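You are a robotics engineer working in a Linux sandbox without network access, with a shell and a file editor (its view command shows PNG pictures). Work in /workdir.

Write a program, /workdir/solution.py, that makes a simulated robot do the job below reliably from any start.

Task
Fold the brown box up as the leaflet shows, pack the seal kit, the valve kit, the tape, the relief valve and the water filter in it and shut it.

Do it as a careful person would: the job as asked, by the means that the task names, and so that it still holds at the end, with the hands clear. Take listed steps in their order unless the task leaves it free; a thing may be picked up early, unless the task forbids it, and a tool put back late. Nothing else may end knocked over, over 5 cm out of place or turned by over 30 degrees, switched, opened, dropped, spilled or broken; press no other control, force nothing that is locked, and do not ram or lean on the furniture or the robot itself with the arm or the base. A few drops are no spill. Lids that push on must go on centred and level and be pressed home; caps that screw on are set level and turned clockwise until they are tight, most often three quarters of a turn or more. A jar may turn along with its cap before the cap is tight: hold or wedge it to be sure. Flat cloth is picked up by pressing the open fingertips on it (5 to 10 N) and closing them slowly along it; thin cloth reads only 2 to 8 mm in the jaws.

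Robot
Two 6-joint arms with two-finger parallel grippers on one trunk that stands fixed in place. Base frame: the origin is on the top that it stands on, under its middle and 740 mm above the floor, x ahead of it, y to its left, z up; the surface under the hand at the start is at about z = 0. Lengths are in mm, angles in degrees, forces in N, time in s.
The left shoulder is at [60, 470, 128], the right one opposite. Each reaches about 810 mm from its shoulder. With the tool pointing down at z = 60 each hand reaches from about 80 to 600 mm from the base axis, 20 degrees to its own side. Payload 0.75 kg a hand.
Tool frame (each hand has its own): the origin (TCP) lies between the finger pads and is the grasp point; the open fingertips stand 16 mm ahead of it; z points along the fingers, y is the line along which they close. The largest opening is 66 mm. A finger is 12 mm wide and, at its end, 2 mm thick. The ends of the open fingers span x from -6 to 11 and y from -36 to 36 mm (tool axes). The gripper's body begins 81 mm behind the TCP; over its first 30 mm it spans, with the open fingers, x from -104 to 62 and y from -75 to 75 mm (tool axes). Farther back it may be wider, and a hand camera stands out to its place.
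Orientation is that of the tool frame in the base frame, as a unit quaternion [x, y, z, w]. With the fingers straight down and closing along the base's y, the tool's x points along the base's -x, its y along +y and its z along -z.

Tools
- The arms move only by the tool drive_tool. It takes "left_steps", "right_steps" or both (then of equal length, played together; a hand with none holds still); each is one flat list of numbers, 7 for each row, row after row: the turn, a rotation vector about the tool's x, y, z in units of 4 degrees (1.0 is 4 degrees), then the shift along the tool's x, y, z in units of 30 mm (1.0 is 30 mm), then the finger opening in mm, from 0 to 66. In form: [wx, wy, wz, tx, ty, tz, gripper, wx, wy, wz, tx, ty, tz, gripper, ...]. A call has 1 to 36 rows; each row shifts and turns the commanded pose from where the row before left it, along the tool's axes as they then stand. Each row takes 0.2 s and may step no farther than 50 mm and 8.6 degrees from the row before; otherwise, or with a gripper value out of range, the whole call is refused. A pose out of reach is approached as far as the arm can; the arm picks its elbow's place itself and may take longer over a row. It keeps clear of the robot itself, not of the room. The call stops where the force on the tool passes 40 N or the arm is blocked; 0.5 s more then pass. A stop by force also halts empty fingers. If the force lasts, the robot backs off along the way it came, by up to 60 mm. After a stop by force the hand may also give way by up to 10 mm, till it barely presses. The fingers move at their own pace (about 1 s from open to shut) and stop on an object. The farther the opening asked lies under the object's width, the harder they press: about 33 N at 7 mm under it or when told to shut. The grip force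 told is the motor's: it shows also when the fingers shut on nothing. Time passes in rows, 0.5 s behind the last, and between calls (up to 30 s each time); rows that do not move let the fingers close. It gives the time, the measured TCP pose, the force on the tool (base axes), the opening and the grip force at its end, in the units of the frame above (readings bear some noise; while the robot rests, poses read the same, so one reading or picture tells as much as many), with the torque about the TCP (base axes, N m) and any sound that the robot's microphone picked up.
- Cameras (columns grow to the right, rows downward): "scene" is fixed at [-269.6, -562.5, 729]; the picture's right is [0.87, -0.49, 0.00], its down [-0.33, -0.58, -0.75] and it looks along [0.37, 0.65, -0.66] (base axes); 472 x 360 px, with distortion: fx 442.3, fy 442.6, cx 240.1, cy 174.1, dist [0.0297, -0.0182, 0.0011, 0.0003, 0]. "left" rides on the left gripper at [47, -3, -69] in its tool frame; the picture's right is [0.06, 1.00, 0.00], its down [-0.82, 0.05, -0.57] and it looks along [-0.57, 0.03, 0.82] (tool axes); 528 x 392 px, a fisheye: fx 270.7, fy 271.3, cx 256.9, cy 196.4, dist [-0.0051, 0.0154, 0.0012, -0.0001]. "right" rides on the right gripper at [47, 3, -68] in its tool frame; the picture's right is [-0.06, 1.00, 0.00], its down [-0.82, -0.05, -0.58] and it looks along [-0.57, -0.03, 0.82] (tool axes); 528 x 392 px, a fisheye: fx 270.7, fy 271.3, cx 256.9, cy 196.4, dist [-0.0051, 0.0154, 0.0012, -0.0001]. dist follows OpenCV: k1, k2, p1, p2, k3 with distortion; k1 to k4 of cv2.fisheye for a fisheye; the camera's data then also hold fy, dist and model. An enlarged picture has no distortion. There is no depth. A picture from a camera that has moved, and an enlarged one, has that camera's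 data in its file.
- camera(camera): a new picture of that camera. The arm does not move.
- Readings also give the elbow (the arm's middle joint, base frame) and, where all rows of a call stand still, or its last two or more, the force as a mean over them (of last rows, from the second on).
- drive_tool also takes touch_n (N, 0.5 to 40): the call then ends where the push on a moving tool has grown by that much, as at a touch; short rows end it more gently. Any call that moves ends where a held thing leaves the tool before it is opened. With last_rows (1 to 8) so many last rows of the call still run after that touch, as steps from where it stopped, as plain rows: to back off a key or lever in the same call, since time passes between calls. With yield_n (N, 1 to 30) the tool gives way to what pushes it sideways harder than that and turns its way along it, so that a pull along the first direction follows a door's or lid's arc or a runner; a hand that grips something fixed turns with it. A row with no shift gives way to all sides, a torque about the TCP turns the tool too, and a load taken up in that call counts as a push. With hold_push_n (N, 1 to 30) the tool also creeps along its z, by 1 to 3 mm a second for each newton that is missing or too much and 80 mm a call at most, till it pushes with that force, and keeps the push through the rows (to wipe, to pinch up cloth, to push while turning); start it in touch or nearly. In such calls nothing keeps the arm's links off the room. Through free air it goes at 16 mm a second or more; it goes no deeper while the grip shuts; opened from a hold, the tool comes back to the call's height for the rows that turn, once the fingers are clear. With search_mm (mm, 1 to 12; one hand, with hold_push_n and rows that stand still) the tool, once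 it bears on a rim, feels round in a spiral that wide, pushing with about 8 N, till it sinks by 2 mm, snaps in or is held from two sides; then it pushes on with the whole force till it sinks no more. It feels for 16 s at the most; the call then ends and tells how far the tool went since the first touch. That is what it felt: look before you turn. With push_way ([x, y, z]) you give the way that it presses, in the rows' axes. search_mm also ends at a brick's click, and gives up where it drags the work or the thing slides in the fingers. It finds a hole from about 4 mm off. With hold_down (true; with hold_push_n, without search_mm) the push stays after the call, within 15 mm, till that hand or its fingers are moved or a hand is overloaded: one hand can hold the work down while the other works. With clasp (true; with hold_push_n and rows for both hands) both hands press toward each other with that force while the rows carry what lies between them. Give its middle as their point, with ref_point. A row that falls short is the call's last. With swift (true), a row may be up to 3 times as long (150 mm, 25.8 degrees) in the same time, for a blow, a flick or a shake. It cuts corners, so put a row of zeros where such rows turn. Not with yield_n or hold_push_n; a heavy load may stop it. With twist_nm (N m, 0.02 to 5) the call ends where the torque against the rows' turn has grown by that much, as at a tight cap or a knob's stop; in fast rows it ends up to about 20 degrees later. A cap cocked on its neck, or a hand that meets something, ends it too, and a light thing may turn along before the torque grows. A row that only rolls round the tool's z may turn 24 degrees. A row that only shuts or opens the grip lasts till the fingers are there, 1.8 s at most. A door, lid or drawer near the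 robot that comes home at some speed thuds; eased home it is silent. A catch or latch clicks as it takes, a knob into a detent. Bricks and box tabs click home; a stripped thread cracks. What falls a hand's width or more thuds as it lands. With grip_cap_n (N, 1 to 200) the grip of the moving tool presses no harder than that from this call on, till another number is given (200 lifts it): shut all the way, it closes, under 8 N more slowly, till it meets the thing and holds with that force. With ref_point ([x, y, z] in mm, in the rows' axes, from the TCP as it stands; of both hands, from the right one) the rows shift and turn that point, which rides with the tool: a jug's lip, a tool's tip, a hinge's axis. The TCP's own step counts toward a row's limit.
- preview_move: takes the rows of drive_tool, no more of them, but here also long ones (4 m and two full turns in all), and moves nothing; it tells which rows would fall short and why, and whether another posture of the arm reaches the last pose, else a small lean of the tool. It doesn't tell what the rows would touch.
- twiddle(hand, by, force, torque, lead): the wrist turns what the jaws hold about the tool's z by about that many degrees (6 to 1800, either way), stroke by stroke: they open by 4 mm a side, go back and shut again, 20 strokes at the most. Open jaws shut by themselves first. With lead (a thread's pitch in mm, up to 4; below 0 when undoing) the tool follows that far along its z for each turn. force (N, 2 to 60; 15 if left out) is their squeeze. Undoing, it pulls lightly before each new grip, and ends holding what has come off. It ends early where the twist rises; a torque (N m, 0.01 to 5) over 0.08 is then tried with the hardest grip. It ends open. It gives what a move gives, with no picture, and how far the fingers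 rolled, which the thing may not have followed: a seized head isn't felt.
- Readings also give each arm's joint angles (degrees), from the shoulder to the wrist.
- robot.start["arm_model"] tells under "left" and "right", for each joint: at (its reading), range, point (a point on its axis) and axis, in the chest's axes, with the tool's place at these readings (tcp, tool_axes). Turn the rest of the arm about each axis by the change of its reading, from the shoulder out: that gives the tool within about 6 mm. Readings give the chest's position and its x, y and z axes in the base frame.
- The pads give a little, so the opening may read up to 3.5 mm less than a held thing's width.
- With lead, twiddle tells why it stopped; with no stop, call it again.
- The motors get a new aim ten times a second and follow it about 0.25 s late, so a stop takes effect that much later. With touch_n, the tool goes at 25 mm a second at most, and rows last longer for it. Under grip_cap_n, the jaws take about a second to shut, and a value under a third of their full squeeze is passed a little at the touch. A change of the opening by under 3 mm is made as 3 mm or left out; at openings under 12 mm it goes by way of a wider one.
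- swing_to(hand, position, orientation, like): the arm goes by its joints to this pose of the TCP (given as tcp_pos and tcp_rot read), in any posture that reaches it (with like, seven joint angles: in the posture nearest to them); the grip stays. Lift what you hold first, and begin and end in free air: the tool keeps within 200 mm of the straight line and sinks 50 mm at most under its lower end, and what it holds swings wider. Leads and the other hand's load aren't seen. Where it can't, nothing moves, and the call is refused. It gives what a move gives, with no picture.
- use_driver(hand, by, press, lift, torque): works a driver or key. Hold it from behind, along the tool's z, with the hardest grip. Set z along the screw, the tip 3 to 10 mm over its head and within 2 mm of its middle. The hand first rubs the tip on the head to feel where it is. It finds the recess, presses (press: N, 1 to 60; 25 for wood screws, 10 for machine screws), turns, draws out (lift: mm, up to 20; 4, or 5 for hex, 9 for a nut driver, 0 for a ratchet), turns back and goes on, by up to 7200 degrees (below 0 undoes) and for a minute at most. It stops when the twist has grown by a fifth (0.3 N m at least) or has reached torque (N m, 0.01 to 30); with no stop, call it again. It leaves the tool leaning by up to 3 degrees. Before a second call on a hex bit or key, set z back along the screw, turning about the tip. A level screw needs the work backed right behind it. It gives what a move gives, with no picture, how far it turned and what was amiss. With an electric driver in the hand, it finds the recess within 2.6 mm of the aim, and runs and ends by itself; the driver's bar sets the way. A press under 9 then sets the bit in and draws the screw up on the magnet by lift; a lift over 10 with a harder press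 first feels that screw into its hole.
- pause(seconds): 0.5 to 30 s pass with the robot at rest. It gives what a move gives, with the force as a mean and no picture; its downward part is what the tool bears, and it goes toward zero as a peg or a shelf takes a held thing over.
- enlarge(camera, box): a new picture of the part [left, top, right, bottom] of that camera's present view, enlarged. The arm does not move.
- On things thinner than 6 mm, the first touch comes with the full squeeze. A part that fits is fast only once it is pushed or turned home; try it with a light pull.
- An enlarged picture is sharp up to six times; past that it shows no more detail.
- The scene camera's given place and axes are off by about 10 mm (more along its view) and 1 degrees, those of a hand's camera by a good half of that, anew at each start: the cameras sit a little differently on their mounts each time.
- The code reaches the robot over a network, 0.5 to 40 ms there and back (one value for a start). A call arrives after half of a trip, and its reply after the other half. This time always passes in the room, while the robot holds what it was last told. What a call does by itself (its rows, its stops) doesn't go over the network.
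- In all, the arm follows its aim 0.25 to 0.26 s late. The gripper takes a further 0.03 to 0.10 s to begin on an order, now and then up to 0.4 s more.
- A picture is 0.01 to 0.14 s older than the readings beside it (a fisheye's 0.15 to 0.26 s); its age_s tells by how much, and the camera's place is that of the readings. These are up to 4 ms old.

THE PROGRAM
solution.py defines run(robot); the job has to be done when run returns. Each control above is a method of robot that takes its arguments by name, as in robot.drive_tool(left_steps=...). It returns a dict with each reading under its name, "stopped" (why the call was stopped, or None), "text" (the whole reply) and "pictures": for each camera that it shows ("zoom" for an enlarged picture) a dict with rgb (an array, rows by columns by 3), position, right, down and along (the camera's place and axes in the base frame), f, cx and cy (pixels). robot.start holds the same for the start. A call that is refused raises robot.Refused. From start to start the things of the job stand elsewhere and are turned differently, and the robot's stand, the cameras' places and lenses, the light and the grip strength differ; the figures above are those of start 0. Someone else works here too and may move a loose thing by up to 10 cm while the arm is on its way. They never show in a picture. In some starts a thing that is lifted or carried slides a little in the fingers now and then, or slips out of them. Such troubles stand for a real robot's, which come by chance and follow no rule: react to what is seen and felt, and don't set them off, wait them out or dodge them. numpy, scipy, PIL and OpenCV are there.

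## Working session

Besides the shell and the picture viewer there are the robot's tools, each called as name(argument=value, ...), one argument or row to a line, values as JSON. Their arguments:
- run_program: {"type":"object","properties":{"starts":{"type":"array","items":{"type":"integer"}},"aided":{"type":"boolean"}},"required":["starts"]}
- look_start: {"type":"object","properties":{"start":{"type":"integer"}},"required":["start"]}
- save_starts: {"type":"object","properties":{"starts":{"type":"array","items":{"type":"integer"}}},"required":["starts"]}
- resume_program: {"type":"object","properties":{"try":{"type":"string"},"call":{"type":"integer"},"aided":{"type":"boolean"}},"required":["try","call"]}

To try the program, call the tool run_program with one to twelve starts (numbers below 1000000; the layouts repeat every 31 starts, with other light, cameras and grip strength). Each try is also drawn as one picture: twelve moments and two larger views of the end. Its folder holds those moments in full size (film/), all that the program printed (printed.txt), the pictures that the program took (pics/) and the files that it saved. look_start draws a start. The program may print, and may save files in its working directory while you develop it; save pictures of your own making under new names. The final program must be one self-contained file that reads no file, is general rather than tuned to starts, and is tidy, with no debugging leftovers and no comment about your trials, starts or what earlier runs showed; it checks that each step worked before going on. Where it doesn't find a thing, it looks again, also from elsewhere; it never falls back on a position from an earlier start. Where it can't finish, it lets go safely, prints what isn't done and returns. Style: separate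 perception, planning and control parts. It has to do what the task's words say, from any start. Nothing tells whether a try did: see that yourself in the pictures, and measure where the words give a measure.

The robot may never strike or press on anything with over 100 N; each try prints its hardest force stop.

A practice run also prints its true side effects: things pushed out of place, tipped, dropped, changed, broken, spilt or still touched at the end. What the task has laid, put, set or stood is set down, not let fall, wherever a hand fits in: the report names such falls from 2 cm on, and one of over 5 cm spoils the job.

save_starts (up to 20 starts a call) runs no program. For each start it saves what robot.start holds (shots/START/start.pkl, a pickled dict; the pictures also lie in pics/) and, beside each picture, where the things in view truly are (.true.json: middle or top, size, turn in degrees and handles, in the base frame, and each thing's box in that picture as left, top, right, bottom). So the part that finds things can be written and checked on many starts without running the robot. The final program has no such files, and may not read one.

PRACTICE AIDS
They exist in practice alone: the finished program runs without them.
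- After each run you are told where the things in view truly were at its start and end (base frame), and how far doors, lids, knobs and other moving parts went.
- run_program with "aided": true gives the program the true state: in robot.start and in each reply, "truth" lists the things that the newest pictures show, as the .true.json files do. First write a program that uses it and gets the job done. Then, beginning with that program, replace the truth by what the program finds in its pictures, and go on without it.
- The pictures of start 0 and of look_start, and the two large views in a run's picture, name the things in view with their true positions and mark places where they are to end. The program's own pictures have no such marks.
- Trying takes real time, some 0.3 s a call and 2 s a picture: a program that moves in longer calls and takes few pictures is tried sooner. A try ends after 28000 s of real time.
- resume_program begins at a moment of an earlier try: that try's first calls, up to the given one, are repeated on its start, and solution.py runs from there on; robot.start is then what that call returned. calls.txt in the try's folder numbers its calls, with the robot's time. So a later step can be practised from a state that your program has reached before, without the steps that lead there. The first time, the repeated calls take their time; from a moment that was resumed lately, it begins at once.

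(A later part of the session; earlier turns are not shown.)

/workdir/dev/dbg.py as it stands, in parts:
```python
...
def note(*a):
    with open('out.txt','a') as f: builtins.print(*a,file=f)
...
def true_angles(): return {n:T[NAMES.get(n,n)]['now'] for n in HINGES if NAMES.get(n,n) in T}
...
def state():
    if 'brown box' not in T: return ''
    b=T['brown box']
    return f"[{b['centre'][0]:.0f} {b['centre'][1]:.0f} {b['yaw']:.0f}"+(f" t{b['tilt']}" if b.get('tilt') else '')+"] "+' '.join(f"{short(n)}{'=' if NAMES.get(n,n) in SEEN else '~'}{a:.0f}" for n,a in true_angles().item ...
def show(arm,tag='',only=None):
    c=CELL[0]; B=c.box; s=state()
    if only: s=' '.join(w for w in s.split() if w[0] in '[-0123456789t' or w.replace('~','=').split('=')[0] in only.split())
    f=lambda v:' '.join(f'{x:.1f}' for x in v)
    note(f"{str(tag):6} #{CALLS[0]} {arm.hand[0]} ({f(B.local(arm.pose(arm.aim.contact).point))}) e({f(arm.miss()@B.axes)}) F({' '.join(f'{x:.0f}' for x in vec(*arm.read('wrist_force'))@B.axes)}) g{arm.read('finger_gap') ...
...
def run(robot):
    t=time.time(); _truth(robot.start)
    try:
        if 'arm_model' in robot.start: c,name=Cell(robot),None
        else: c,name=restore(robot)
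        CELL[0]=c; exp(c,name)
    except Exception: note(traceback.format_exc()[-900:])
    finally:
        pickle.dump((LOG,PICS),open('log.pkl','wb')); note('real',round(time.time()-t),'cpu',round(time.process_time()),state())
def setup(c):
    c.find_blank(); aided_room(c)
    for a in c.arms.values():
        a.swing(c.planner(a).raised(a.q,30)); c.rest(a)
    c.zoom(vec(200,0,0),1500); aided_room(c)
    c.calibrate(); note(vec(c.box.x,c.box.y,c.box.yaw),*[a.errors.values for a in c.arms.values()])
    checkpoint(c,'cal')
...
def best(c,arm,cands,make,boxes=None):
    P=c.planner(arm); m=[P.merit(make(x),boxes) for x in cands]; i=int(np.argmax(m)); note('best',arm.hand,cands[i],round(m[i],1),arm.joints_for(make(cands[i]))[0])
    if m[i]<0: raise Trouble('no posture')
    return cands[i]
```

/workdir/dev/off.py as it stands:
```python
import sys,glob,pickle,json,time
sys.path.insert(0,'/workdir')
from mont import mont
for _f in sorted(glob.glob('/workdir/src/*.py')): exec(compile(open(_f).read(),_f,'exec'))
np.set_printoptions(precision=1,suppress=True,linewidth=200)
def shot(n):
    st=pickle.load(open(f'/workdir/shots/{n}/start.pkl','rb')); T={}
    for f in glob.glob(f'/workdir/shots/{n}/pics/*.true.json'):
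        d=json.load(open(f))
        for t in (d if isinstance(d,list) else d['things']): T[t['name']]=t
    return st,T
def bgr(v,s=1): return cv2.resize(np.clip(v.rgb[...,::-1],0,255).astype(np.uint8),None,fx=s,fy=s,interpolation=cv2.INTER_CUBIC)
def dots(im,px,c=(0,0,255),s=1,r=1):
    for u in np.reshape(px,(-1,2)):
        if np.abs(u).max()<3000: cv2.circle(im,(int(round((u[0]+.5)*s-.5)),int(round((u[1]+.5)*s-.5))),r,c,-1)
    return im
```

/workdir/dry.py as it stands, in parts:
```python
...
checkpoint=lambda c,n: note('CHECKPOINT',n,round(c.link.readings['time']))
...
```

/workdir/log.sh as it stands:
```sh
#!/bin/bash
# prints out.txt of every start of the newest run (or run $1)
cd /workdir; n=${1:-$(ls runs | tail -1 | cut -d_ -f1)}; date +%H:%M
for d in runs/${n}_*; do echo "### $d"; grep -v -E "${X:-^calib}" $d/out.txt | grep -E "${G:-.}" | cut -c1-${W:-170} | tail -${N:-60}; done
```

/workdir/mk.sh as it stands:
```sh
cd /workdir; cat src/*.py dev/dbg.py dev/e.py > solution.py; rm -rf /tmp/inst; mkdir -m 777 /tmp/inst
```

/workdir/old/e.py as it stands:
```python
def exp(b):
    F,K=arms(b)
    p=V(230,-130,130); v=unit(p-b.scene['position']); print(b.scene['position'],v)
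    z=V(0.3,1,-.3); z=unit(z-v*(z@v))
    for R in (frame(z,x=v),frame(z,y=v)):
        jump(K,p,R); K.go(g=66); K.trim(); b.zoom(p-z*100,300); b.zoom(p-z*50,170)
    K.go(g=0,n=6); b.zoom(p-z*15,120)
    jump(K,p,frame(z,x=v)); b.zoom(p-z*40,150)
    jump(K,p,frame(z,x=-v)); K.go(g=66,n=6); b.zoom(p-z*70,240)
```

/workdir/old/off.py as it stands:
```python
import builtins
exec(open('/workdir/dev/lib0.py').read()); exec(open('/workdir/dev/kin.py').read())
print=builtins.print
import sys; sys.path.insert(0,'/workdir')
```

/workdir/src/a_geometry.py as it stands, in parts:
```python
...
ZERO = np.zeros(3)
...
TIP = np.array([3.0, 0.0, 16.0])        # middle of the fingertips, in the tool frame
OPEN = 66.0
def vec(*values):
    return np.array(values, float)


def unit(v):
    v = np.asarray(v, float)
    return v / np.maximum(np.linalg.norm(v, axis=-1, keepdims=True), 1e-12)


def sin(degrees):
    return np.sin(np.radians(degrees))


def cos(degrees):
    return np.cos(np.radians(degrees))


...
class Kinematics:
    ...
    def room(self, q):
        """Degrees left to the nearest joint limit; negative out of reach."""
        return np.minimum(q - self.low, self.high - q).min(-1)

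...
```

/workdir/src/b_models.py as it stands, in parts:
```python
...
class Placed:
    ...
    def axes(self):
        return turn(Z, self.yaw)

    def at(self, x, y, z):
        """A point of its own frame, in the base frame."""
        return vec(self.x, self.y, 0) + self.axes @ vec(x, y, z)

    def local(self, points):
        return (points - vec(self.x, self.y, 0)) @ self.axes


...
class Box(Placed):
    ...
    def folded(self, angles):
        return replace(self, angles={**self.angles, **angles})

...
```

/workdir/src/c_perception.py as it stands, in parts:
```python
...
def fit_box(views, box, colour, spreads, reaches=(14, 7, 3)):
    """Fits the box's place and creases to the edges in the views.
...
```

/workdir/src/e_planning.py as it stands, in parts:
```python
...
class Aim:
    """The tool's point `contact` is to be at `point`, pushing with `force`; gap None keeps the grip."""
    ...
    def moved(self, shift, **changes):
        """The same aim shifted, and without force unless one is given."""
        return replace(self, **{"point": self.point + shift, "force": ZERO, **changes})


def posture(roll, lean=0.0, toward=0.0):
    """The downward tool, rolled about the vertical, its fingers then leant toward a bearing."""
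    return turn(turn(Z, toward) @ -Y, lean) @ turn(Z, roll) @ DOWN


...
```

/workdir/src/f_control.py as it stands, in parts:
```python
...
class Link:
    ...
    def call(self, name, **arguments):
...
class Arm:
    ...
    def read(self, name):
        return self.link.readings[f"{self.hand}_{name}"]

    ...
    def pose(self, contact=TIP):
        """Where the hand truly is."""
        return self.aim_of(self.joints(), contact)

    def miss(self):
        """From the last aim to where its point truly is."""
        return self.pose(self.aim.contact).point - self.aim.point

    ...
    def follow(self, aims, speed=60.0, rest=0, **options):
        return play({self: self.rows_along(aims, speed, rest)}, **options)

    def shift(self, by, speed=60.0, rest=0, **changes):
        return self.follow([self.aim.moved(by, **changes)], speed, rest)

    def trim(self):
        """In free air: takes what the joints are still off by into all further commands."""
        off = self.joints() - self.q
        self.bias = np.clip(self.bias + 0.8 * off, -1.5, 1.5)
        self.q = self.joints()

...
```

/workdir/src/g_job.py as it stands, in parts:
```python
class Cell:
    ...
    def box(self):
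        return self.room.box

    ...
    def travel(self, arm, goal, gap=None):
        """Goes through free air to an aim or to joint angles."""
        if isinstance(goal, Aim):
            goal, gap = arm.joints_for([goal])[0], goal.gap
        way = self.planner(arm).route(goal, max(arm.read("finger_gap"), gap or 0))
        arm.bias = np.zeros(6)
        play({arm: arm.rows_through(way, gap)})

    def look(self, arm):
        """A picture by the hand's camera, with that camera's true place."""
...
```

```bash
cd /workdir && sed -i "s/if 'arm_model' in robot.start: c,name/if robot.start['time']<1: c,name/" dev/dbg.py && sed -i "s/note(traceback.format_exc()\[-900:\])/note('EXC',' < '.join(f'{f.name}:{f.lineno}' for f in traceback.extract_tb(__import__('sys').exc_info()[2])[::-1]),traceback.format_exc().strip().split(chr(10))[-1])/" dev/dbg.py && ./mk.sh && ls /tmp/ck
```

```text
127.6_142_270_294_153_-285_290.pkl
131.8_154_276_290_154_-268_296.pkl
138.8_164_282_299_159_-276_295.pkl
139.1_160_285_300_163_-289_291.pkl
144.7_158_292_293_155_-275_294.pkl
```

resume_program(
  try="023_start4",
  call=53,
  aided=true,
)

```text
start 4: the program ran to its end; ended at 277 s after 94 calls; force stops 0; side effects: kit box is still touched; picture: runs/025_start4/film.png
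truly, at the start (base frame, mm): brown box middle [56.0, 180.0, 2.0], turned 6.0 degrees; seal kit middle [27.0, -151.0, 22.0], turned 3.0 degrees; brown box inside top [56.0, 182.0, 3.0], turned 6.0 degrees; valve kit middle [36.0, -251.0, 22.0], turned 8.0 degrees; tape middle [126.0, -142.0, 21.0], turned -85.0 degrees; relief valve middle [141.0, -241.0, 23.0], turned -85.0 degrees; water filter middle [221.0, -183.0, 23.0], turned 5.0 degrees; brown box right lid wing middle [154.0, 407.0, 2.0], turned to 0.0 degrees (shut 90.0, open 0.0); orange t-shirt middle [616.0, -284.0, 46.0], its own corners (two of the hem, then the upper outer ends) [[518.0, -241.0, 2.0], [550.0, -260.0, 1.0], [520.0, -324.0, 30.0], [520.0, -309.0, 4.0]], the middle of its top edge [675.0, -305.0, 79.0], 12% lying open; brown box right back ear middle [176.0, 302.0, 2.0], turned to 0.0 degrees (shut 90.0, open 0.0); spares board middle [116.0, -193.0, 6.0], turned -85.0 degrees; brown box right side middle [188.0, 195.0, 2.0], turned to 0.0 degrees (shut 90.0, open 0.0); box leaflet middle [450.0, 85.0, 133.0], turned -98.0 degrees; brown box lid middle [33.0, 390.0, 2.0], turned to 0.0 degrees (shut 90.0, open 0.0)
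truly, at the end (base frame, mm): brown box middle [46.0, 177.0, 2.0], turned 7.0 degrees; seal kit middle [27.0, -151.0, 22.0], turned 3.0 degrees; brown box inside top [46.0, 179.0, 3.0], turned 7.0 degrees; valve kit middle [36.0, -251.0, 22.0], turned 8.0 degrees; tape middle [126.0, -142.0, 21.0], turned -85.0 degrees; relief valve middle [141.0, -241.0, 23.0], turned -85.0 degrees; water filter middle [221.0, -183.0, 23.0], turned 5.0 degrees; brown box right side middle [176.0, 194.0, 13.0], turned to 25.6 degrees (shut 90.0, open 0.0); brown box right back ear middle [162.0, 301.0, 13.0], turned to 0.1 degrees (shut 90.0, open 0.0); brown box front wall middle [60.0, 70.0, 2.0], turned to 0.0 degrees (shut 90.0, open 0.0); brown box left side middle [-86.0, 160.0, 2.0], turned to 0.1 degrees (shut 90.0, open 0.0); brown box back wall middle [33.0, 285.0, 2.0], turned to 0.0 degrees (shut 90.0, open 0.0); brown box right front ear middle [189.0, 87.0, 13.0], turned to 0.0 degrees (shut 90.0, open 0.0); brown box wall top middle [64.0, 40.0, 2.0], turned to 0.0 degrees (shut 90.0, open 0.0); brown box left front ear middle [-72.0, 54.0, 2.0], turned to 0.2 degrees (shut 90.0, open 0.0); brown box left back ear middle [-99.0, 267.0, 2.0], turned to 0.2 degrees (shut 90.0, open 0.0)
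truly, parts that move: brown box right lid wing turns from 90 (shut) to 0 (open) degrees: 0 at the start, 0 to 0 on the way, 0 at the end; brown box right back ear turns from 90 (shut) to 0 (open) degrees: 0 at the start, 0 to 0.2 on the way, 0.1 at the end; brown box right side turns from 90 (shut) to 0 (open) degrees: 0 at the start, 0 to 56.4 on the way, 25.6 at the end; brown box lid turns from 90 (shut) to 0 (open) degrees: 0 at the start, 0 to 0 on the way, 0 at the end; brown box back wall turns from 90 (shut) to 0 (open) degrees: -0 at the start, -0 to -0 on the way, 0 at the end; brown box right front ear turns from 90 (shut) to 0 (open) degrees: -0 at the start, -0 to -0 on the way, 0 at the end; brown box front wall turns from 90 (shut) to 0 (open) degrees: -0 at the start, -0 to 0.1 on the way, 0 at the end; brown box left back ear turns from 90 (shut) to 0 (open) degrees: 0 at the start, 0 to 0.2 on the way, 0.2 at the end
```

```bash
cd /workdir && X='^calib|^best|^down|^inst' W=260 N=24 ./log.sh
```

```text
09:59
### runs/025_start4
RESUMED cal /tmp/ck/131.8_154_276_290_154_-268_296.pkl [ 131.8  154.5  276.2  289.5  153.6 -268.   296.2]
hold   #56 r (-25.0 2.4 4.0) e(0.0 2.4 -1.0) F(0 5 17) g66 [56 180 6] 
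== 66 4 90 8 dn:0.0(165.1,-0.9)F2,12 p:0.0(162.4,-0.7)F9,5 3:3.5(157.8,2.6)F3,-5 6:0.8(153.8,5.4)F0,-4 9:0.8(152.6,8.4)F0,-4 12:0.8(151.7,10.7)F1,-5 off:0.8(172.3,8.3)F2,3 0.8 [56 179 6] rs=1
== 0 8 90 8 dn:0.8(165.1,-0.8)F3,12 p:0.8(163.3,-1.0)F11,-0 4:4.2(162.3,2.4)F7,-0 6:6.7(162.1,4.8)F7,-8 9:10.3(161.5,8.3)F8,-7 12:12.7(161.2,10.1)F7,-7 off:0.0(172.3,8.1)F2,2 0.0 [54 178 6] 
== 66 30 90 8 dn:0.0(164.8,-0.1)F4,15 p:0.0(160.9,0.3)F11,-2 3:0.8(159.8,2.9)F7,-4 6:3.3(159.7,5.3)F6,-5 9:5.5(159.2,7.4)F7,-6 12:0.1(149.1,11.4)F2,-4 off:0.1(170.5,6.1)F1,2 0.1 [53 178 7] 
== 0 8 0 8 dn:0.1(164.8,0.5)F1,16 p:0.1(161.3,0.6)F7,-2 3:0.0(152.7,3.1)F1,-4 6:0.0(151.4,5.9)F1,-4 9:0.0(150.9,8.9)F1,-3 12:0.0(150.3,12.9)F1,-4 off:0.0(170.5,7.5)F1,2 0.0 [53 178 7] 
== 66 4 90 14 dn:0.0(163.0,-0.7)F-0,14 p:0.0(158.1,-0.8)F9,6 6:4.5(155.9,3.3)F8,-6 12:10.1(155.0,8.7)F9,-6 18:16.0(153.5,14.0)F8,-6 24:2.8(140.6,18.6)F1,-4 off:2.8(169.8,6.4)F0,2 2.8 [51 178 7] rs=3
== 66 15 90 14 dn:2.8(164.7,-0.4)F2,14 p:2.8(157.8,-0.3)F12,-2 13:12.1(155.2,8.1)F8,-6 24:22.2(152.5,17.1)F8,-6 34:32.1(148.3,25.2)F9,-4 45:43.5(142.2,33.6)F8,-2 off:17.2(169.9,6.6)F0,3 17.2 [46 177 7] rs=17
== 66 15 90 4 dn:17.2(165.1,-0.7)F2,10 p:17.2(155.4,-0.4)F5,0 28:26.9(151.5,8.8)F1,-6 39:36.5(146.9,16.8)F3,-7 49:45.0(142.3,23.9)F4,-7 60:56.4(134.2,30.6)F7,-2 off:25.6(170.7,9.7)F-3,1 25.6 [46 177 7] rs=26
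real 350 cpu 2 [46 177 7] rs=26
```

```bash
cd /workdir
cat > dev/e.py <<'E'
def ang(n): return true_angles()[n]
def exp(c,at):
    if at is None: setup(c)
    F,K=c.front,c.back; B=c.box
    mk=lambda x:[Aim(B.at(x[3],-10,5),posture(B.yaw+x[0],x[1],B.yaw+x[0]),OPEN)]
    a=mk(best(c,F,[(r,l,0,x) for r in(60,75,90,105) for l in(35,45) for x in (-35,)],mk))[0]
    c.travel(F,a.moved(30*Z)); F.trim(); F.follow([a.moved(5*Z),a,a.moved(ZERO,force=-35*Z)],30); show(F,'hold')
    def W(r,x,z,fx=0,fz=0,lean=8): return Aim(B.at(x,10,z),posture(B.yaw+r,lean,B.yaw+180),0,B.axes@vec(fx,0,fz))
    r=best(c,K,[90,270],lambda r:[W(r,166,0),W(r,106,40),W(r,75,10)])
    a=W(r,167,0); c.travel(K,a.moved(30*Z)); K.trim(); K.follow([a.moved(8*Z)]); K.trim()
    v=c.look(K); B,sd=fit_box([v],c.box,c.colour,dict(x=5,y=5,yaw=2)); c.room.box=B
    out=[]
    def rec(t):
        p=B.local(K.pose().point); Fo=vec(*K.read('wrist_force'))@B.axes; out.append(f"{t}:{ang('right side'):.1f}({p[0]:.0f},{p[2]:.0f})F{Fo[0]:.0f},{Fo[2]:.0f}")
    def flush(): note('==',*out,state()); out.clear()
    K.follow([W(r,167,5),W(r,166,0,0,-10)],15); rec('dn'); z0=K.pose().point[2]
    def A(al,d,push,lift,lean=8):
        phi=max(al,112-lean); x=106.5+53*cos(al)+1.5*sin(al)-d*cos(phi)+1.2; z=1.5+53*sin(al)-1.5*cos(al)-d*sin(phi)+z0
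        return W(r,x,z,-push*cos(al)-lift*sin(al),-push*sin(al)+lift*cos(al),lean)
    K.follow([A(0,0,10,-3)],5,1); rec('p')
    for part in np.split(np.linspace(0,30,9)[1:],4): K.follow([A(al,0,10,min(3.5,al/5),8-al/2) for al in part],15); rec(round(part[-1]))
    K.shift(B.axes@vec(14,0,0),30); rec('off'); flush()
    for top,dwell in ((60,0),(90,0),(90,10),(120,0),(145,0),(170,0)):
        a0=ang('right side'); d=min(14,53*sin(a0)); f=lambda al: min(0.2*(al-a0),2+al*.07)
        if d<14: K.follow([W(r,168,3),W(r,166,z0)],30)
        K.follow([A(al,d,max(0,8-al/8),f(al)) for al in np.linspace(a0,top,10)],40,1); rec(top)
        if dwell: c.link.call('pause',seconds=dwell); rec('dw')
        K.follow([A(al,14,0,0).moved(B.axes@vec(4,0,0)) for al in np.linspace(top,max(18,.65*(top-17)-12),6)[1:]],50); rec('off'); c.link.call('pause',seconds=3); rec('3s'); flush()
        if top==60: checkpoint(c,'s60')
    c.look(K)
E
./mk.sh; L=700 python3 dry.py 4 | grep -E "best|EXC"
```

```text
(no output)
```

resume_program(
  try="023_start4",
  call=53,
  aided=true,
)

```text
start 4: the program ran to its end; ended at 246 s after 41 calls; force stops 0; side effects: kit box is still touched; picture: runs/026_start4/film.png
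truly, at the start (base frame, mm): brown box middle [56.0, 180.0, 2.0], turned 6.0 degrees; seal kit middle [27.0, -151.0, 22.0], turned 3.0 degrees; brown box inside top [56.0, 182.0, 3.0], turned 6.0 degrees; valve kit middle [36.0, -251.0, 22.0], turned 8.0 degrees; tape middle [126.0, -142.0, 21.0], turned -85.0 degrees; relief valve middle [141.0, -241.0, 23.0], turned -85.0 degrees; water filter middle [221.0, -183.0, 23.0], turned 5.0 degrees; brown box right lid wing middle [154.0, 407.0, 2.0], turned to 0.0 degrees (shut 90.0, open 0.0); orange t-shirt middle [616.0, -284.0, 46.0], its own corners (two of the hem, then the upper outer ends) [[518.0, -241.0, 2.0], [550.0, -260.0, 1.0], [520.0, -324.0, 30.0], [520.0, -309.0, 4.0]], the middle of its top edge [675.0, -305.0, 79.0], 12% lying open; brown box right back ear middle [176.0, 302.0, 2.0], turned to 0.0 degrees (shut 90.0, open 0.0); spares board middle [116.0, -193.0, 6.0], turned -85.0 degrees; brown box right side middle [188.0, 195.0, 2.0], turned to 0.0 degrees (shut 90.0, open 0.0); box leaflet middle [450.0, 85.0, 133.0], turned -98.0 degrees; brown box lid middle [33.0, 390.0, 2.0], turned to 0.0 degrees (shut 90.0, open 0.0)
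truly, at the end (base frame, mm): brown box middle [54.0, 178.0, 2.0], turned 7.0 degrees; seal kit middle [27.0, -151.0, 22.0], turned 3.0 degrees; brown box inside top [54.0, 180.0, 3.0], turned 7.0 degrees; valve kit middle [36.0, -251.0, 22.0], turned 8.0 degrees; tape middle [126.0, -142.0, 21.0], turned -85.0 degrees; relief valve middle [141.0, -241.0, 23.0], turned -85.0 degrees; water filter middle [221.0, -183.0, 23.0], turned 5.0 degrees; brown box right side middle [186.0, 194.0, 2.0], turned to 0.2 degrees (shut 90.0, open 0.0); brown box front wall middle [67.0, 71.0, 2.0], turned to 0.0 degrees (shut 90.0, open 0.0); brown box left side middle [-78.0, 163.0, 2.0], turned to 0.1 degrees (shut 90.0, open 0.0); brown box right back ear middle [174.0, 300.0, 2.0], turned to 0.0 degrees (shut 90.0, open 0.0); brown box wall top middle [70.0, 41.0, 2.0], turned to -0.0 degrees (shut 90.0, open 0.0); brown box back wall middle [42.0, 286.0, 2.0], turned to 0.0 degrees (shut 90.0, open 0.0); brown box right front ear middle [199.0, 87.0, 2.0], turned to 0.0 degrees (shut 90.0, open 0.0); brown box left front ear middle [-66.0, 56.0, 2.0], turned to 0.0 degrees (shut 90.0, open 0.0); brown box inner wall middle [73.0, 12.0, 2.0], turned to -0.0 degrees (shut 90.0, open 0.0)
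truly, parts that move: brown box right lid wing turns from 90 (shut) to 0 (open) degrees: 0 at the start, 0 to 0 on the way, 0 at the end; brown box right back ear turns from 90 (shut) to 0 (open) degrees: 0 at the start, 0 to 0 on the way, 0 at the end; brown box right side turns from 90 (shut) to 0 (open) degrees: 0 at the start, 0 to 8.2 on the way, 0.2 at the end; brown box lid turns from 90 (shut) to 0 (open) degrees: 0 at the start, 0 to 0 on the way, 0 at the end; brown box back wall turns from 90 (shut) to 0 (open) degrees: -0 at the start, -0 to -0 on the way, 0 at the end; brown box right front ear turns from 90 (shut) to 0 (open) degrees: -0 at the start, -0 to -0 on the way, 0 at the end; brown box front wall turns from 90 (shut) to 0 (open) degrees: -0 at the start, -0 to -0 on the way, 0 at the end; brown box left back ear turns from 90 (shut) to 0 (open) degrees: 0 at the start, 0 to 0 on the way, 0 at the end
```

```bash
cd /workdir && X='^calib|^down|^inst|^RES' W=260 N=24 ./log.sh
```

```text
10:05
### runs/026_start4
best right (105, 35, 0, -35) 19.8 [ 89.9  42.9  71.8  21.6  34.  -35.6]
hold   #55 r (-34.9 -10.2 4.6) e(0.1 -0.2 -0.4) F(1 3 20) g66 [56 179 6] 
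best left 90 9.3 [ -53.9    6.6  125.9   -8.8   51.9 -144.1]
== dn:0.0(166,-1)F2,14 p:0.7(162,-0)F13,-0 8:8.2(161,7)F12,-3 15:0.0(148,13)F4,-2 22:0.0(145,18)F2,-1 30:0.0(143,24)F2,-2 off:0.0(168,26)F-4,0 [54 179 7] 
== 60:0.3(128,47)F4,-2 off:0.3(166,1)F-1,2 3s:0.2(165,0)F-1,2 [54 179 7] 
CHECKPOINT s60 call 71 t 169.9 [54 179 7] 
== 90:0.3(99,53)F3,-1 off:0.3(159,17)F-4,-0 3s:0.3(160,17)F-3,1 [54 179 7] 
== 90:0.2(99,53)F3,0 dw:0.2(98,53)F1,-1 off:0.2(160,17)F-3,0 3s:0.2(161,18)F-4,0 [54 179 7] 
== 120:0.2(72,47)F2,0 off:0.2(148,29)F-3,-0 3s:0.2(149,30)F-3,0 [54 178 7] 
== 145:0.2(58,29)F1,3 off:0.2(135,37)F-3,-0 3s:0.2(135,37)F-3,0 [54 178 7] 
== 170:0.2(54,7)F1,3 off:0.2(120,40)F-3,-0 3s:0.2(120,40)F-3,0 [54 178 7] 
real 262 cpu 1 [54 178 7] 
```

```bash
cd /workdir && cat > dev/e.py <<'E'
def ang(n): return true_angles()[n]
def exp(c,at):
    if at is None: setup(c)
    F,K=c.front,c.back; B=c.box
    mk=lambda x:[Aim(B.at(x[3],-10,5),posture(B.yaw+x[0],x[1],B.yaw+x[0]),OPEN)]
    h=mk(best(c,F,[(r,l,0,x) for r in(60,75,90,105) for l in(35,45) for x in (-35,)],mk))[0]
    c.travel(F,h.moved(30*Z)); F.trim(); F.follow([h.moved(5*Z),h,h.moved(ZERO,force=-45*Z)],30); show(F,'hold')
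    out=[]
    def rec(t):
        p=B.local(K.pose(K.aim.contact).point); Fo=vec(*K.read('wrist_force'))@B.axes; out.append(f"{t}:{ang('right side'):.1f}({p[0]:.1f},{p[2]:.1f})F{Fo[0]:.0f},{Fo[1]:.0f},{Fo[2]:.0f}")
    def flush(*t): note('==',*t,*out,state()); out.clear()
    def W(x,z,fx=0,fz=0,lean=8,gap=0,y=10):
        R=posture(B.yaw+90,lean,B.yaw+180); return Aim(B.at(x,y,z),R,gap,B.axes@vec(fx,0,fz),TIP+Y*gap/2*np.sign(R[:,1]@B.axes[:,0]))
    for name,x in (('table',205),('card',105)):
        a=W(x,0 if name=='table' else 3,lean=0); t=unit(np.cross(Z,a.point-K.kinematics.shoulder))
        c.travel(K,a.moved(20*Z)); K.trim()
        def tr(s): f=vec(*K.read('wrist_force')); out.append(f'{s} t{f@t:.1f} z{f[2]:.1f} lag{K.miss()@t:.1f} h{K.pose().point[2]:.1f}|')
        K.follow([a.moved(10*Z+10*t)],30,3); tr('air+'); K.follow([a.moved(3*Z-10*t)],30,3); tr('air-')
        K.follow([a.moved(-10*t,force=-8*Z)],15,3); tr('dn8'); K.follow([a.moved(-10*t,force=-22*Z)],15,3); tr('dn22')
        K.follow([a.moved(30*t,force=-18*Z)],30,3); tr('+'); K.follow([a.moved(-30*t,force=-18*Z)],30,3); tr('-'); K.follow([a.moved(20*Z-20*t)]); flush(name)
    for gap,lean,press in ((66,10,25),(66,22,25),(66,40,25),(0,40,25),(0,55,25),(0,8,0)):
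        a=W(167,0,lean=lean,gap=gap); c.travel(K,a.moved(20*Z)); K.trim(); K.follow([a.moved(8*Z)]); K.trim()
        v=c.look(K); B,sd=fit_box([v],c.box.folded(true_angles()),c.colour,dict(x=5,y=5,yaw=2)); c.room.box=B
        V=lambda *p,**k: W(*p,**{'lean':lean,'gap':gap,**k})
        K.follow([V(166,4),V(165,0,0,-max(press,10))],15); rec('dn'); z=K.pose(K.aim.contact).point[2]
        if press:
            for f in (10,17,24):
                K.follow([V(160,z,-f,-press)],10,1); rec(f)
                if ang('right side')>3: break
        else:
            A=lambda al,l: V(107.7+53*cos(al),z+53*sin(al),-10*cos(al)-al/5*sin(al),-10*sin(al)+(al/5 or -3)*cos(al),lean=l)
            for al,l in ((0,10),(4,12),(8,25),(12,40),(12,55)):
                K.follow([A(al,l)],15,1); rec((al,l))
        K.follow([V(172,z+2)],30); K.follow([V(172,12)],30); rec('off'); flush(gap,lean)
E
./mk.sh; L=2000 python3 dry.py 4 | grep -E "EXC"
```

```text
(no output)
```

resume_program(
  try="023_start4",
  call=53,
  aided=true,
)

```text
start 4: the program ran to its end; ended at 213 s after 46 calls; force stops 1, the hardest at 40 N; side effects: kit box is still touched; picture: runs/027_start4/film.png
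truly, at the start (base frame, mm): brown box middle [56.0, 180.0, 2.0], turned 6.0 degrees; seal kit middle [27.0, -151.0, 22.0], turned 3.0 degrees; brown box inside top [56.0, 182.0, 3.0], turned 6.0 degrees; valve kit middle [36.0, -251.0, 22.0], turned 8.0 degrees; tape middle [126.0, -142.0, 21.0], turned -85.0 degrees; relief valve middle [141.0, -241.0, 23.0], turned -85.0 degrees; water filter middle [221.0, -183.0, 23.0], turned 5.0 degrees; brown box right lid wing middle [154.0, 407.0, 2.0], turned to 0.0 degrees (shut 90.0, open 0.0); orange t-shirt middle [616.0, -284.0, 46.0], its own corners (two of the hem, then the upper outer ends) [[518.0, -241.0, 2.0], [550.0, -260.0, 1.0], [520.0, -324.0, 30.0], [520.0, -309.0, 4.0]], the middle of its top edge [675.0, -305.0, 79.0], 12% lying open; brown box right back ear middle [176.0, 302.0, 2.0], turned to 0.0 degrees (shut 90.0, open 0.0); spares board middle [116.0, -193.0, 6.0], turned -85.0 degrees; brown box right side middle [188.0, 195.0, 2.0], turned to 0.0 degrees (shut 90.0, open 0.0); box leaflet middle [450.0, 85.0, 133.0], turned -98.0 degrees; brown box lid middle [33.0, 390.0, 2.0], turned to 0.0 degrees (shut 90.0, open 0.0)
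truly, at the end (base frame, mm): brown box middle [43.0, 176.0, 2.0], turned 8.0 degrees; seal kit middle [27.0, -151.0, 22.0], turned 3.0 degrees; brown box inside top [43.0, 178.0, 3.0], turned 8.0 degrees; valve kit middle [36.0, -251.0, 22.0], turned 8.0 degrees; tape middle [126.0, -142.0, 21.0], turned -85.0 degrees; relief valve middle [141.0, -241.0, 23.0], turned -85.0 degrees; water filter middle [221.0, -183.0, 23.0], turned 5.0 degrees; brown box right side middle [175.0, 194.0, 2.0], turned to 0.0 degrees (shut 90.0, open 0.0); brown box right back ear middle [161.0, 300.0, 2.0], turned to 0.4 degrees (shut 90.0, open 0.0); brown box front wall middle [58.0, 69.0, 2.0], turned to 0.0 degrees (shut 90.0, open 0.0); brown box left side middle [-89.0, 158.0, 2.0], turned to 0.3 degrees (shut 90.0, open 0.0); brown box right front ear middle [189.0, 87.0, 2.0], turned to 0.1 degrees (shut 90.0, open 0.0); brown box wall top middle [62.0, 39.0, 2.0], turned to -0.0 degrees (shut 90.0, open 0.0); brown box back wall middle [29.0, 283.0, 2.0], turned to 0.0 degrees (shut 90.0, open 0.0); brown box left front ear middle [-74.0, 52.0, 2.0], turned to 0.2 degrees (shut 90.0, open 0.0); brown box inner wall middle [66.0, 10.0, 2.0], turned to -0.0 degrees (shut 90.0, open 0.0)
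truly, parts that move: brown box right lid wing turns from 90 (shut) to 0 (open) degrees: 0 at the start, 0 to 0 on the way, 0 at the end; brown box right back ear turns from 90 (shut) to 0 (open) degrees: 0 at the start, 0 to 0.4 on the way, 0.4 at the end; brown box right side turns from 90 (shut) to 0 (open) degrees: 0 at the start, 0 to 0.1 on the way, 0 at the end; brown box lid turns from 90 (shut) to 0 (open) degrees: 0 at the start, 0 to 0 on the way, 0 at the end; brown box back wall turns from 90 (shut) to 0 (open) degrees: -0 at the start, -0 to 0.1 on the way, 0 at the end; brown box right front ear turns from 90 (shut) to 0 (open) degrees: -0 at the start, -0 to 0.2 on the way, 0.1 at the end; brown box front wall turns from 90 (shut) to 0 (open) degrees: -0 at the start, -0 to -0 on the way, 0 at the end; brown box left back ear turns from 90 (shut) to 0 (open) degrees: 0 at the start, 0 to 0 on the way, 0 at the end
```

```bash
cd /workdir && X='^calib|^down|^inst|^RES' W=300 N=24 ./log.sh
```

```text
10:10
### runs/027_start4
best right (105, 35, 0, -35) 19.8 [ 89.9  42.9  71.8  21.6  34.  -35.6]
hold   #55 r (-35.7 -9.6 4.7) e(-0.7 0.4 -0.3) F(1 9 24) g66 [56 179 6] 
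== table air+ t-1.2 z1.7 lag-0.8 h9.6| air- t0.4 z3.1 lag-0.1 h2.9| dn8 t0.9 z8.3 lag-0.2 h-0.6| dn22 t1.3 z15.0 lag-0.2 h-0.7| + t-14.0 z13.0 lag-21.9 h-0.4| - t9.6 z12.2 lag13.6 h-0.7| [56 178 6] 
== card air+ t-0.5 z3.5 lag0.1 h11.1| air- t1.5 z2.6 lag-0.2 h4.6| dn8 t1.9 z9.4 lag-0.1 h1.5| dn22 t1.3 z17.0 lag-0.2 h1.4| + t-10.1 z10.8 lag-12.7 h1.7| - t8.9 z9.3 lag11.8 h1.3| [56 178 6] 
== 66 10 dn:0.1(165.4,-0.9)F2,5,21 10:0.1(161.6,-0.7)F11,-2,8 17:0.0(161.3,-0.7)F15,-3,8 24:0.1(159.8,-0.8)F20,-0,8 off:0.1(175.2,12.4)F0,2,-4 [54 177 7] 
== 66 22 dn:0.1(166.1,-0.4)F1,4,24 10:0.1(165.3,-0.2)F12,-0,11 17:0.1(161.1,-0.2)F15,-3,8 24:0.1(155.3,-0.1)F19,-1,8 off:0.1(174.0,11.7)F-1,1,-5 [49 176 7] 
  ! ['stopped in row 3 (right hand): the force on the tool passed its limit at 40 N (the readings are from after the stop); the commanded pose is now the measured one']
EXC play:919 < follow:882 < exp:1129 < run:1082 <run_path>.Trouble: stopped in row 3 (right hand): the force on the tool passed its limit at 40 N (the readings are from after the stop); the commanded pose is now the measured one
real 190 cpu 2 [43 176 8] 
```

```bash
cd /workdir
cat > dev/e.py <<'E'
def ang(n): return true_angles()[n]
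def exp(c,at):
    if at is None: setup(c)
    F,K=c.front,c.back; B=c.box
    mk=lambda x:[Aim(B.at(x[3],-10,5),posture(B.yaw+x[0],x[1],B.yaw+x[0]),OPEN)]
    h=mk(best(c,F,[(r,l,0,x) for r in(60,75,90,105) for l in(35,45) for x in (-35,)],mk))[0]
    c.travel(F,h.moved(30*Z)); F.trim(); F.follow([h.moved(5*Z),h,h.moved(ZERO,force=-42*Z)],30); show(F,'hold')
    out=[]
    def pos(): return B.local(K.pose(K.aim.contact).point)
    def flush(*t): note('==',*t,*out,state()); out.clear()
    def W(x,z,fx=0,fz=0,lean=8,gap=0,y=10):
        R=posture(B.yaw+90,lean,B.yaw+180); return Aim(B.at(x,y,z),R,gap,B.axes@vec(fx,0,fz),TIP+Y*gap/2*np.sign(R[:,1]@B.axes[:,0]))
    for gap,lean,probe in ((0,8,1),(66,10,1),(0,18,0),(0,45,0)):
        a=W(167,0,lean=lean,gap=gap); c.travel(K,a.moved(20*Z)); K.trim(); K.follow([a.moved(8*Z)]); K.trim()
        v=c.look(K); B,sd=fit_box([v],c.box.folded(true_angles()),c.colour,dict(x=5,y=5,yaw=2)); c.room.box=B
        V=lambda *p,**k: W(*p,**{'lean':lean,'gap':gap,**k})
        if probe:
            P=[]
            for x in np.arange(159,165.1,.5):
                K.follow([V(x,5),V(x,2),V(x,0,0,-5)],12); P.append(pos()[[0,2]])
            flush(' '.join(f'{x:.1f},{z:.1f}' for x,z in sorted(map(tuple,P))))
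        K.follow([V(166,4),V(165,0,0,-10)],15); z=pos()[2]; f=13; a0=ang('right side')
        A=lambda al: V(108.5+53*cos(al),z+53*(sin(al)-sin(a0)),-f*cos(al)-al/5*sin(al),-f*sin(al)+(min(3.5,(al-a0)/5) or -10)*cos(al))
        for al in a0+np.r_[0:14:2.]:
            K.follow([A(al)],10); p=pos(); Fo=vec(*K.read('wrist_force'))@B.axes; t=ang('right side')
            out.append(f"{t:.1f}(x{p[0]:.1f} o{53*sin(t)-p[2]+z:.1f} F{Fo[0]:.0f},{Fo[1]:.0f},{Fo[2]:.0f})")
            if t<al-6: break
        K.shift(B.axes@vec(12,0,0),30); flush(gap,lean)
E
./mk.sh; L=2000 python3 dry.py 4 | grep -E "EXC"
```

```text
(no output)
```

resume_program(
  try="023_start4",
  call=53,
  aided=true,
)

```text
start 4: the program ran to its end; ended at 228 s after 61 calls; force stops 1, the hardest at 40 N; side effects: kit box is still touched; picture: runs/028_start4/film.png
truly, at the start (base frame, mm): brown box middle [56.0, 180.0, 2.0], turned 6.0 degrees; seal kit middle [27.0, -151.0, 22.0], turned 3.0 degrees; brown box inside top [56.0, 182.0, 3.0], turned 6.0 degrees; valve kit middle [36.0, -251.0, 22.0], turned 8.0 degrees; tape middle [126.0, -142.0, 21.0], turned -85.0 degrees; relief valve middle [141.0, -241.0, 23.0], turned -85.0 degrees; water filter middle [221.0, -183.0, 23.0], turned 5.0 degrees; brown box right lid wing middle [154.0, 407.0, 2.0], turned to 0.0 degrees (shut 90.0, open 0.0); orange t-shirt middle [616.0, -284.0, 46.0], its own corners (two of the hem, then the upper outer ends) [[518.0, -241.0, 2.0], [550.0, -260.0, 1.0], [520.0, -324.0, 30.0], [520.0, -309.0, 4.0]], the middle of its top edge [675.0, -305.0, 79.0], 12% lying open; brown box right back ear middle [176.0, 302.0, 2.0], turned to 0.0 degrees (shut 90.0, open 0.0);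 spares board middle [116.0, -193.0, 6.0], turned -85.0 degrees; brown box right side middle [188.0, 195.0, 2.0], turned to 0.0 degrees (shut 90.0, open 0.0); box leaflet middle [450.0, 85.0, 133.0], turned -98.0 degrees; brown box lid middle [33.0, 390.0, 2.0], turned to 0.0 degrees (shut 90.0, open 0.0)
truly, at the end (base frame, mm): brown box middle [51.0, 178.0, 2.0], turned 7.0 degrees; seal kit middle [27.0, -151.0, 22.0], turned 3.0 degrees; brown box inside top [51.0, 179.0, 3.0], turned 7.0 degrees; valve kit middle [36.0, -251.0, 22.0], turned 8.0 degrees; tape middle [126.0, -142.0, 21.0], turned -85.0 degrees; relief valve middle [141.0, -241.0, 23.0], turned -85.0 degrees; water filter middle [221.0, -183.0, 23.0], turned 5.0 degrees; brown box right side middle [184.0, 194.0, 2.0], turned to 1.0 degrees (shut 90.0, open 0.0); brown box front wall middle [65.0, 70.0, 2.0], turned to 0.0 degrees (shut 90.0, open 0.0); brown box right back ear middle [170.0, 301.0, 2.0], turned to 0.4 degrees (shut 90.0, open 0.0); brown box left side middle [-81.0, 161.0, 2.0], turned to 0.1 degrees (shut 90.0, open 0.0); brown box right front ear middle [197.0, 87.0, 2.0], turned to 0.1 degrees (shut 90.0, open 0.0); brown box wall top middle [69.0, 40.0, 2.0], turned to -0.0 degrees (shut 90.0, open 0.0); brown box back wall middle [38.0, 285.0, 2.0], turned to 0.0 degrees (shut 90.0, open 0.0); brown box left front ear middle [-67.0, 54.0, 2.0], turned to 0.1 degrees (shut 90.0, open 0.0); brown box inner wall middle [72.0, 11.0, 2.0], turned to -0.0 degrees (shut 90.0, open 0.0)
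truly, parts that move: brown box right lid wing turns from 90 (shut) to 0 (open) degrees: 0 at the start, 0 to 0 on the way, 0 at the end; brown box right back ear turns from 90 (shut) to 0 (open) degrees: 0 at the start, 0 to 0.5 on the way, 0.4 at the end; brown box right side turns from 90 (shut) to 0 (open) degrees: 0 at the start, -0.1 to 14.2 on the way, 1 at the end; brown box lid turns from 90 (shut) to 0 (open) degrees: 0 at the start, 0 to 0 on the way, 0 at the end; brown box back wall turns from 90 (shut) to 0 (open) degrees: -0 at the start, -0 to -0 on the way, 0 at the end; brown box right front ear turns from 90 (shut) to 0 (open) degrees: -0 at the start, -0 to 0.1 on the way, 0.1 at the end; brown box front wall turns from 90 (shut) to 0 (open) degrees: -0 at the start, -0 to -0 on the way, 0 at the end; brown box left back ear turns from 90 (shut) to 0 (open) degrees: 0 at the start, 0 to 0 on the way, 0 at the end
```

```bash
cd /workdir && X='^calib|^down|^inst|^RES' W=300 N=24 ./log.sh
```

```text
10:15
### runs/028_start4
best right (105, 35, 0, -35) 19.8 [ 89.9  42.9  71.8  21.6  34.  -35.6]
hold   #55 r (-35.0 -9.3 4.6) e(-0.0 0.7 -0.4) F(1 5 23) g66 [56 179 6] 
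== 160.4,2.0 161.5,1.8 161.9,1.9 162.5,1.5 163.7,-0.7 163.9,-0.9 164.3,-0.9 165.0,-0.7 165.3,-0.7 166.5,-0.9 166.9,-0.9 167.7,-0.7 168.2,-0.7 [56 179 6] 
== 0 8 0.6(x163.2 o0.6 F14,-7,1) 2.2(x161.7 o0.3 F10,0,0) 3.9(x161.8 o0.4 F11,1,-4) 6.2(x161.3 o0.3 F10,2,-6) 7.8(x161.1 o0.4 F10,2,-5) 9.4(x161.0 o0.5 F9,3,-7) 11.2(x160.7 o0.5 F10,1,-6) [54 178 7] 
== 157.9,1.8 160.1,1.6 160.9,1.8 161.7,-0.7 162.9,-0.5 163.1,-0.4 163.9,-0.5 164.3,-0.5 164.6,-0.4 165.4,-0.8 165.5,-0.5 166.3,-0.3 167.2,0.6 [54 178 7] rs=1
== 66 10 1.1(x161.1 o1.1 F12,-6,-2) 4.0(x160.5 o1.0 F10,-0,-5) 6.5(x160.5 o1.0 F10,2,-6) 7.4(x160.0 o0.9 F9,2,-6) 9.4(x160.0 o1.0 F9,3,-6) 11.6(x159.8 o0.9 F10,2,-6) 14.2(x159.0 o1.3 F11,1,-6) [53 178 7] 
  ! ['stopped in row 2 (right hand): the force on the tool passed its limit at 40 N (the readings are from after the stop); the commanded pose is now the measured one']
EXC play:919 < follow:882 < exp:1126 < run:1082 <run_path>.Trouble: stopped in row 2 (right hand): the force on the tool passed its limit at 40 N (the readings are from after the stop); the commanded pose is now the measured one
real 231 cpu 2 [51 178 7] rs=1
```

```bash
cd /workdir && cat > dev/e.py <<'E'
def ang(n): return true_angles()[n]
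def exp(c,at):
    if at is None: setup(c)
    F,K=c.front,c.back; B=c.box
    mk=lambda x:[Aim(B.at(x[3],-10,5),posture(B.yaw+x[0],x[1],B.yaw+x[0]),OPEN)]
    h=mk(best(c,F,[(r,l,0,x) for r in(60,75,90,105) for l in(35,45) for x in (-35,)],mk))[0]
    c.travel(F,h.moved(30*Z)); F.trim(); F.follow([h.moved(5*Z),h,h.moved(ZERO,force=-32*Z)],30); show(F,'hold')
    out=[]
    def pos(): return B.local(K.pose(K.aim.contact).point)
    def flush(*t): note('==',*t,*out,state()); out.clear()
    def W(x,z,fx=0,fz=0,lean=8,gap=0,y=10):
        R=posture(B.yaw+90,lean,B.yaw+180); return Aim(B.at(x,y,z),R,gap,B.axes@vec(fx,0,fz),TIP+Y*gap/2*np.sign(R[:,1]@B.axes[:,0]))
    def rec(s=''):
        p=pos(); Fo=vec(*K.read('wrist_force'))@B.axes; t=ang('right side'); out.append(f"{s}{t:.1f}({p[0]:.1f},{p[2]:.1f} F{Fo[0]:.0f},{Fo[1]:.0f},{Fo[2]:.0f})")
    gap,lean=66,12
    V=lambda *p,**k: W(*p,**{'lean':lean,'gap':gap,**k})
    for k in range(6):
        a=V(167,0); c.travel(K,a.moved(20*Z)); K.trim(); K.follow([a.moved(8*Z)]); K.trim()
        v=c.look(K); B,sd=fit_box([v],c.box.folded(true_angles()),c.colour,dict(x=5,y=5,yaw=2)); c.room.box=B
        K.follow([V(166,4),V(165,0,0,-10)],15); z=pos()[2]; f=13; a0=ang('right side')
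        A=lambda al: V(107.5+53*cos(al),z+53*(sin(al)-sin(a0)),-f*cos(al)-al/7*sin(al),-f*sin(al)+(min(4,(al-a0)/5) or -10)*cos(al))
        K.follow([A(a0)],10); rec()
        for part in np.split(np.linspace(a0,36,13)[1:],4):
            K.follow([A(al) for al in part],15); rec()
            if ang('right side')<part[-1]-8: break
        K.shift(B.axes@vec(14,0,0),30); flush(k)
        if ang('right side')>8: break
    checkpoint(c,'lifted'); z0=z
    def A(al,d,push,lift,lean=20):
        phi=max(al,112-lean); x=106.5+53*cos(al)+1.5*sin(al)-d*cos(phi)+2; z=1.5+53*sin(al)-1.5*cos(al)-d*sin(phi)+z0
        return W(x,z,-push*cos(al)-lift*sin(al),-push*sin(al)+lift*cos(al),lean)
    K.follow([W(170,15,lean=20),W(168,z0+1,lean=20)],30,3)
    for top,dwell in ((60,0),(90,0),(90,10),(120,0),(145,0),(170,0)):
        a0=ang('right side'); d=min(14,53*sin(a0)); f=lambda al: min(0.2*(al-a0),3+al*.07)
        K.follow([A(al,d,max(0,8-al/8),f(al)) for al in np.linspace(a0,top,10)],40,1); rec()
        if dwell: c.link.call('pause',seconds=dwell); rec('dw')
        K.follow([A(al,14,0,0).moved(B.axes@vec(4,0,0)) for al in np.linspace(top,max(18,.65*(top-17)-12),6)[1:]],50); rec('off'); c.link.call('pause',seconds=3); rec('3s'); flush(top)
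    c.look(K)
E
./mk.sh; L=2000 python3 dry.py 4 | grep -E "EXC"
```

```text
(no output)
```

resume_program(
  try="023_start4",
  call=53,
  aided=true,
)

```text
start 4: the program ran to its end; ended at 285 s after 79 calls; force stops 0; side effects: kit box is still touched; picture: runs/029_start4/film.png
truly, at the start (base frame, mm): brown box middle [56.0, 180.0, 2.0], turned 6.0 degrees; seal kit middle [27.0, -151.0, 22.0], turned 3.0 degrees; brown box inside top [56.0, 182.0, 3.0], turned 6.0 degrees; valve kit middle [36.0, -251.0, 22.0], turned 8.0 degrees; tape middle [126.0, -142.0, 21.0], turned -85.0 degrees; relief valve middle [141.0, -241.0, 23.0], turned -85.0 degrees; water filter middle [221.0, -183.0, 23.0], turned 5.0 degrees; brown box right lid wing middle [154.0, 407.0, 2.0], turned to 0.0 degrees (shut 90.0, open 0.0); orange t-shirt middle [616.0, -284.0, 46.0], its own corners (two of the hem, then the upper outer ends) [[518.0, -241.0, 2.0], [550.0, -260.0, 1.0], [520.0, -324.0, 30.0], [520.0, -309.0, 4.0]], the middle of its top edge [675.0, -305.0, 79.0], 12% lying open; brown box right back ear middle [176.0, 302.0, 2.0], turned to 0.0 degrees (shut 90.0, open 0.0); spares board middle [116.0, -193.0, 6.0], turned -85.0 degrees; brown box right side middle [188.0, 195.0, 2.0], turned to 0.0 degrees (shut 90.0, open 0.0); box leaflet middle [450.0, 85.0, 133.0], turned -98.0 degrees; brown box lid middle [33.0, 390.0, 2.0], turned to 0.0 degrees (shut 90.0, open 0.0)
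truly, at the end (base frame, mm): brown box middle [39.0, 178.0, 2.0], turned 9.0 degrees; seal kit middle [27.0, -151.0, 22.0], turned 3.0 degrees; brown box inside top [39.0, 179.0, 3.0], turned 9.0 degrees; valve kit middle [36.0, -251.0, 22.0], turned 8.0 degrees; tape middle [126.0, -142.0, 21.0], turned -85.0 degrees; relief valve middle [141.0, -241.0, 23.0], turned -85.0 degrees; water filter middle [221.0, -183.0, 23.0], turned 5.0 degrees; brown box right side middle [171.0, 197.0, 2.0], turned to 0.0 degrees (shut 90.0, open 0.0); brown box front wall middle [55.0, 70.0, 2.0], turned to 0.0 degrees (shut 90.0, open 0.0); brown box left side middle [-93.0, 158.0, 2.0], turned to 0.2 degrees (shut 90.0, open 0.0); brown box right back ear middle [155.0, 304.0, 2.0], turned to 0.2 degrees (shut 90.0, open 0.0); brown box wall top middle [59.0, 41.0, 2.0], turned to -0.0 degrees (shut 90.0, open 0.0); brown box back wall middle [23.0, 285.0, 2.0], turned to 0.0 degrees (shut 90.0, open 0.0); brown box right front ear middle [186.0, 91.0, 2.0], turned to 0.2 degrees (shut 90.0, open 0.0); brown box left front ear middle [-77.0, 52.0, 2.0], turned to 0.2 degrees (shut 90.0, open 0.0); brown box inner wall middle [64.0, 12.0, 2.0], turned to -0.0 degrees (shut 90.0, open 0.0)
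truly, parts that move: brown box right lid wing turns from 90 (shut) to 0 (open) degrees: 0 at the start, 0 to 0 on the way, 0 at the end; brown box right back ear turns from 90 (shut) to 0 (open) degrees: 0 at the start, 0 to 0.3 on the way, 0.2 at the end; brown box right side turns from 90 (shut) to 0 (open) degrees: 0 at the start, 0 to 10 on the way, 0 at the end; brown box lid turns from 90 (shut) to 0 (open) degrees: 0 at the start, 0 to 0 on the way, 0 at the end; brown box back wall turns from 90 (shut) to 0 (open) degrees: -0 at the start, -0 to -0 on the way, 0 at the end; brown box right front ear turns from 90 (shut) to 0 (open) degrees: -0 at the start, -0 to 0.2 on the way, 0.2 at the end; brown box front wall turns from 90 (shut) to 0 (open) degrees: -0 at the start, -0 to 0.1 on the way, 0 at the end; brown box left back ear turns from 90 (shut) to 0 (open) degrees: 0 at the start, 0 to 0 on the way, 0 at the end
```

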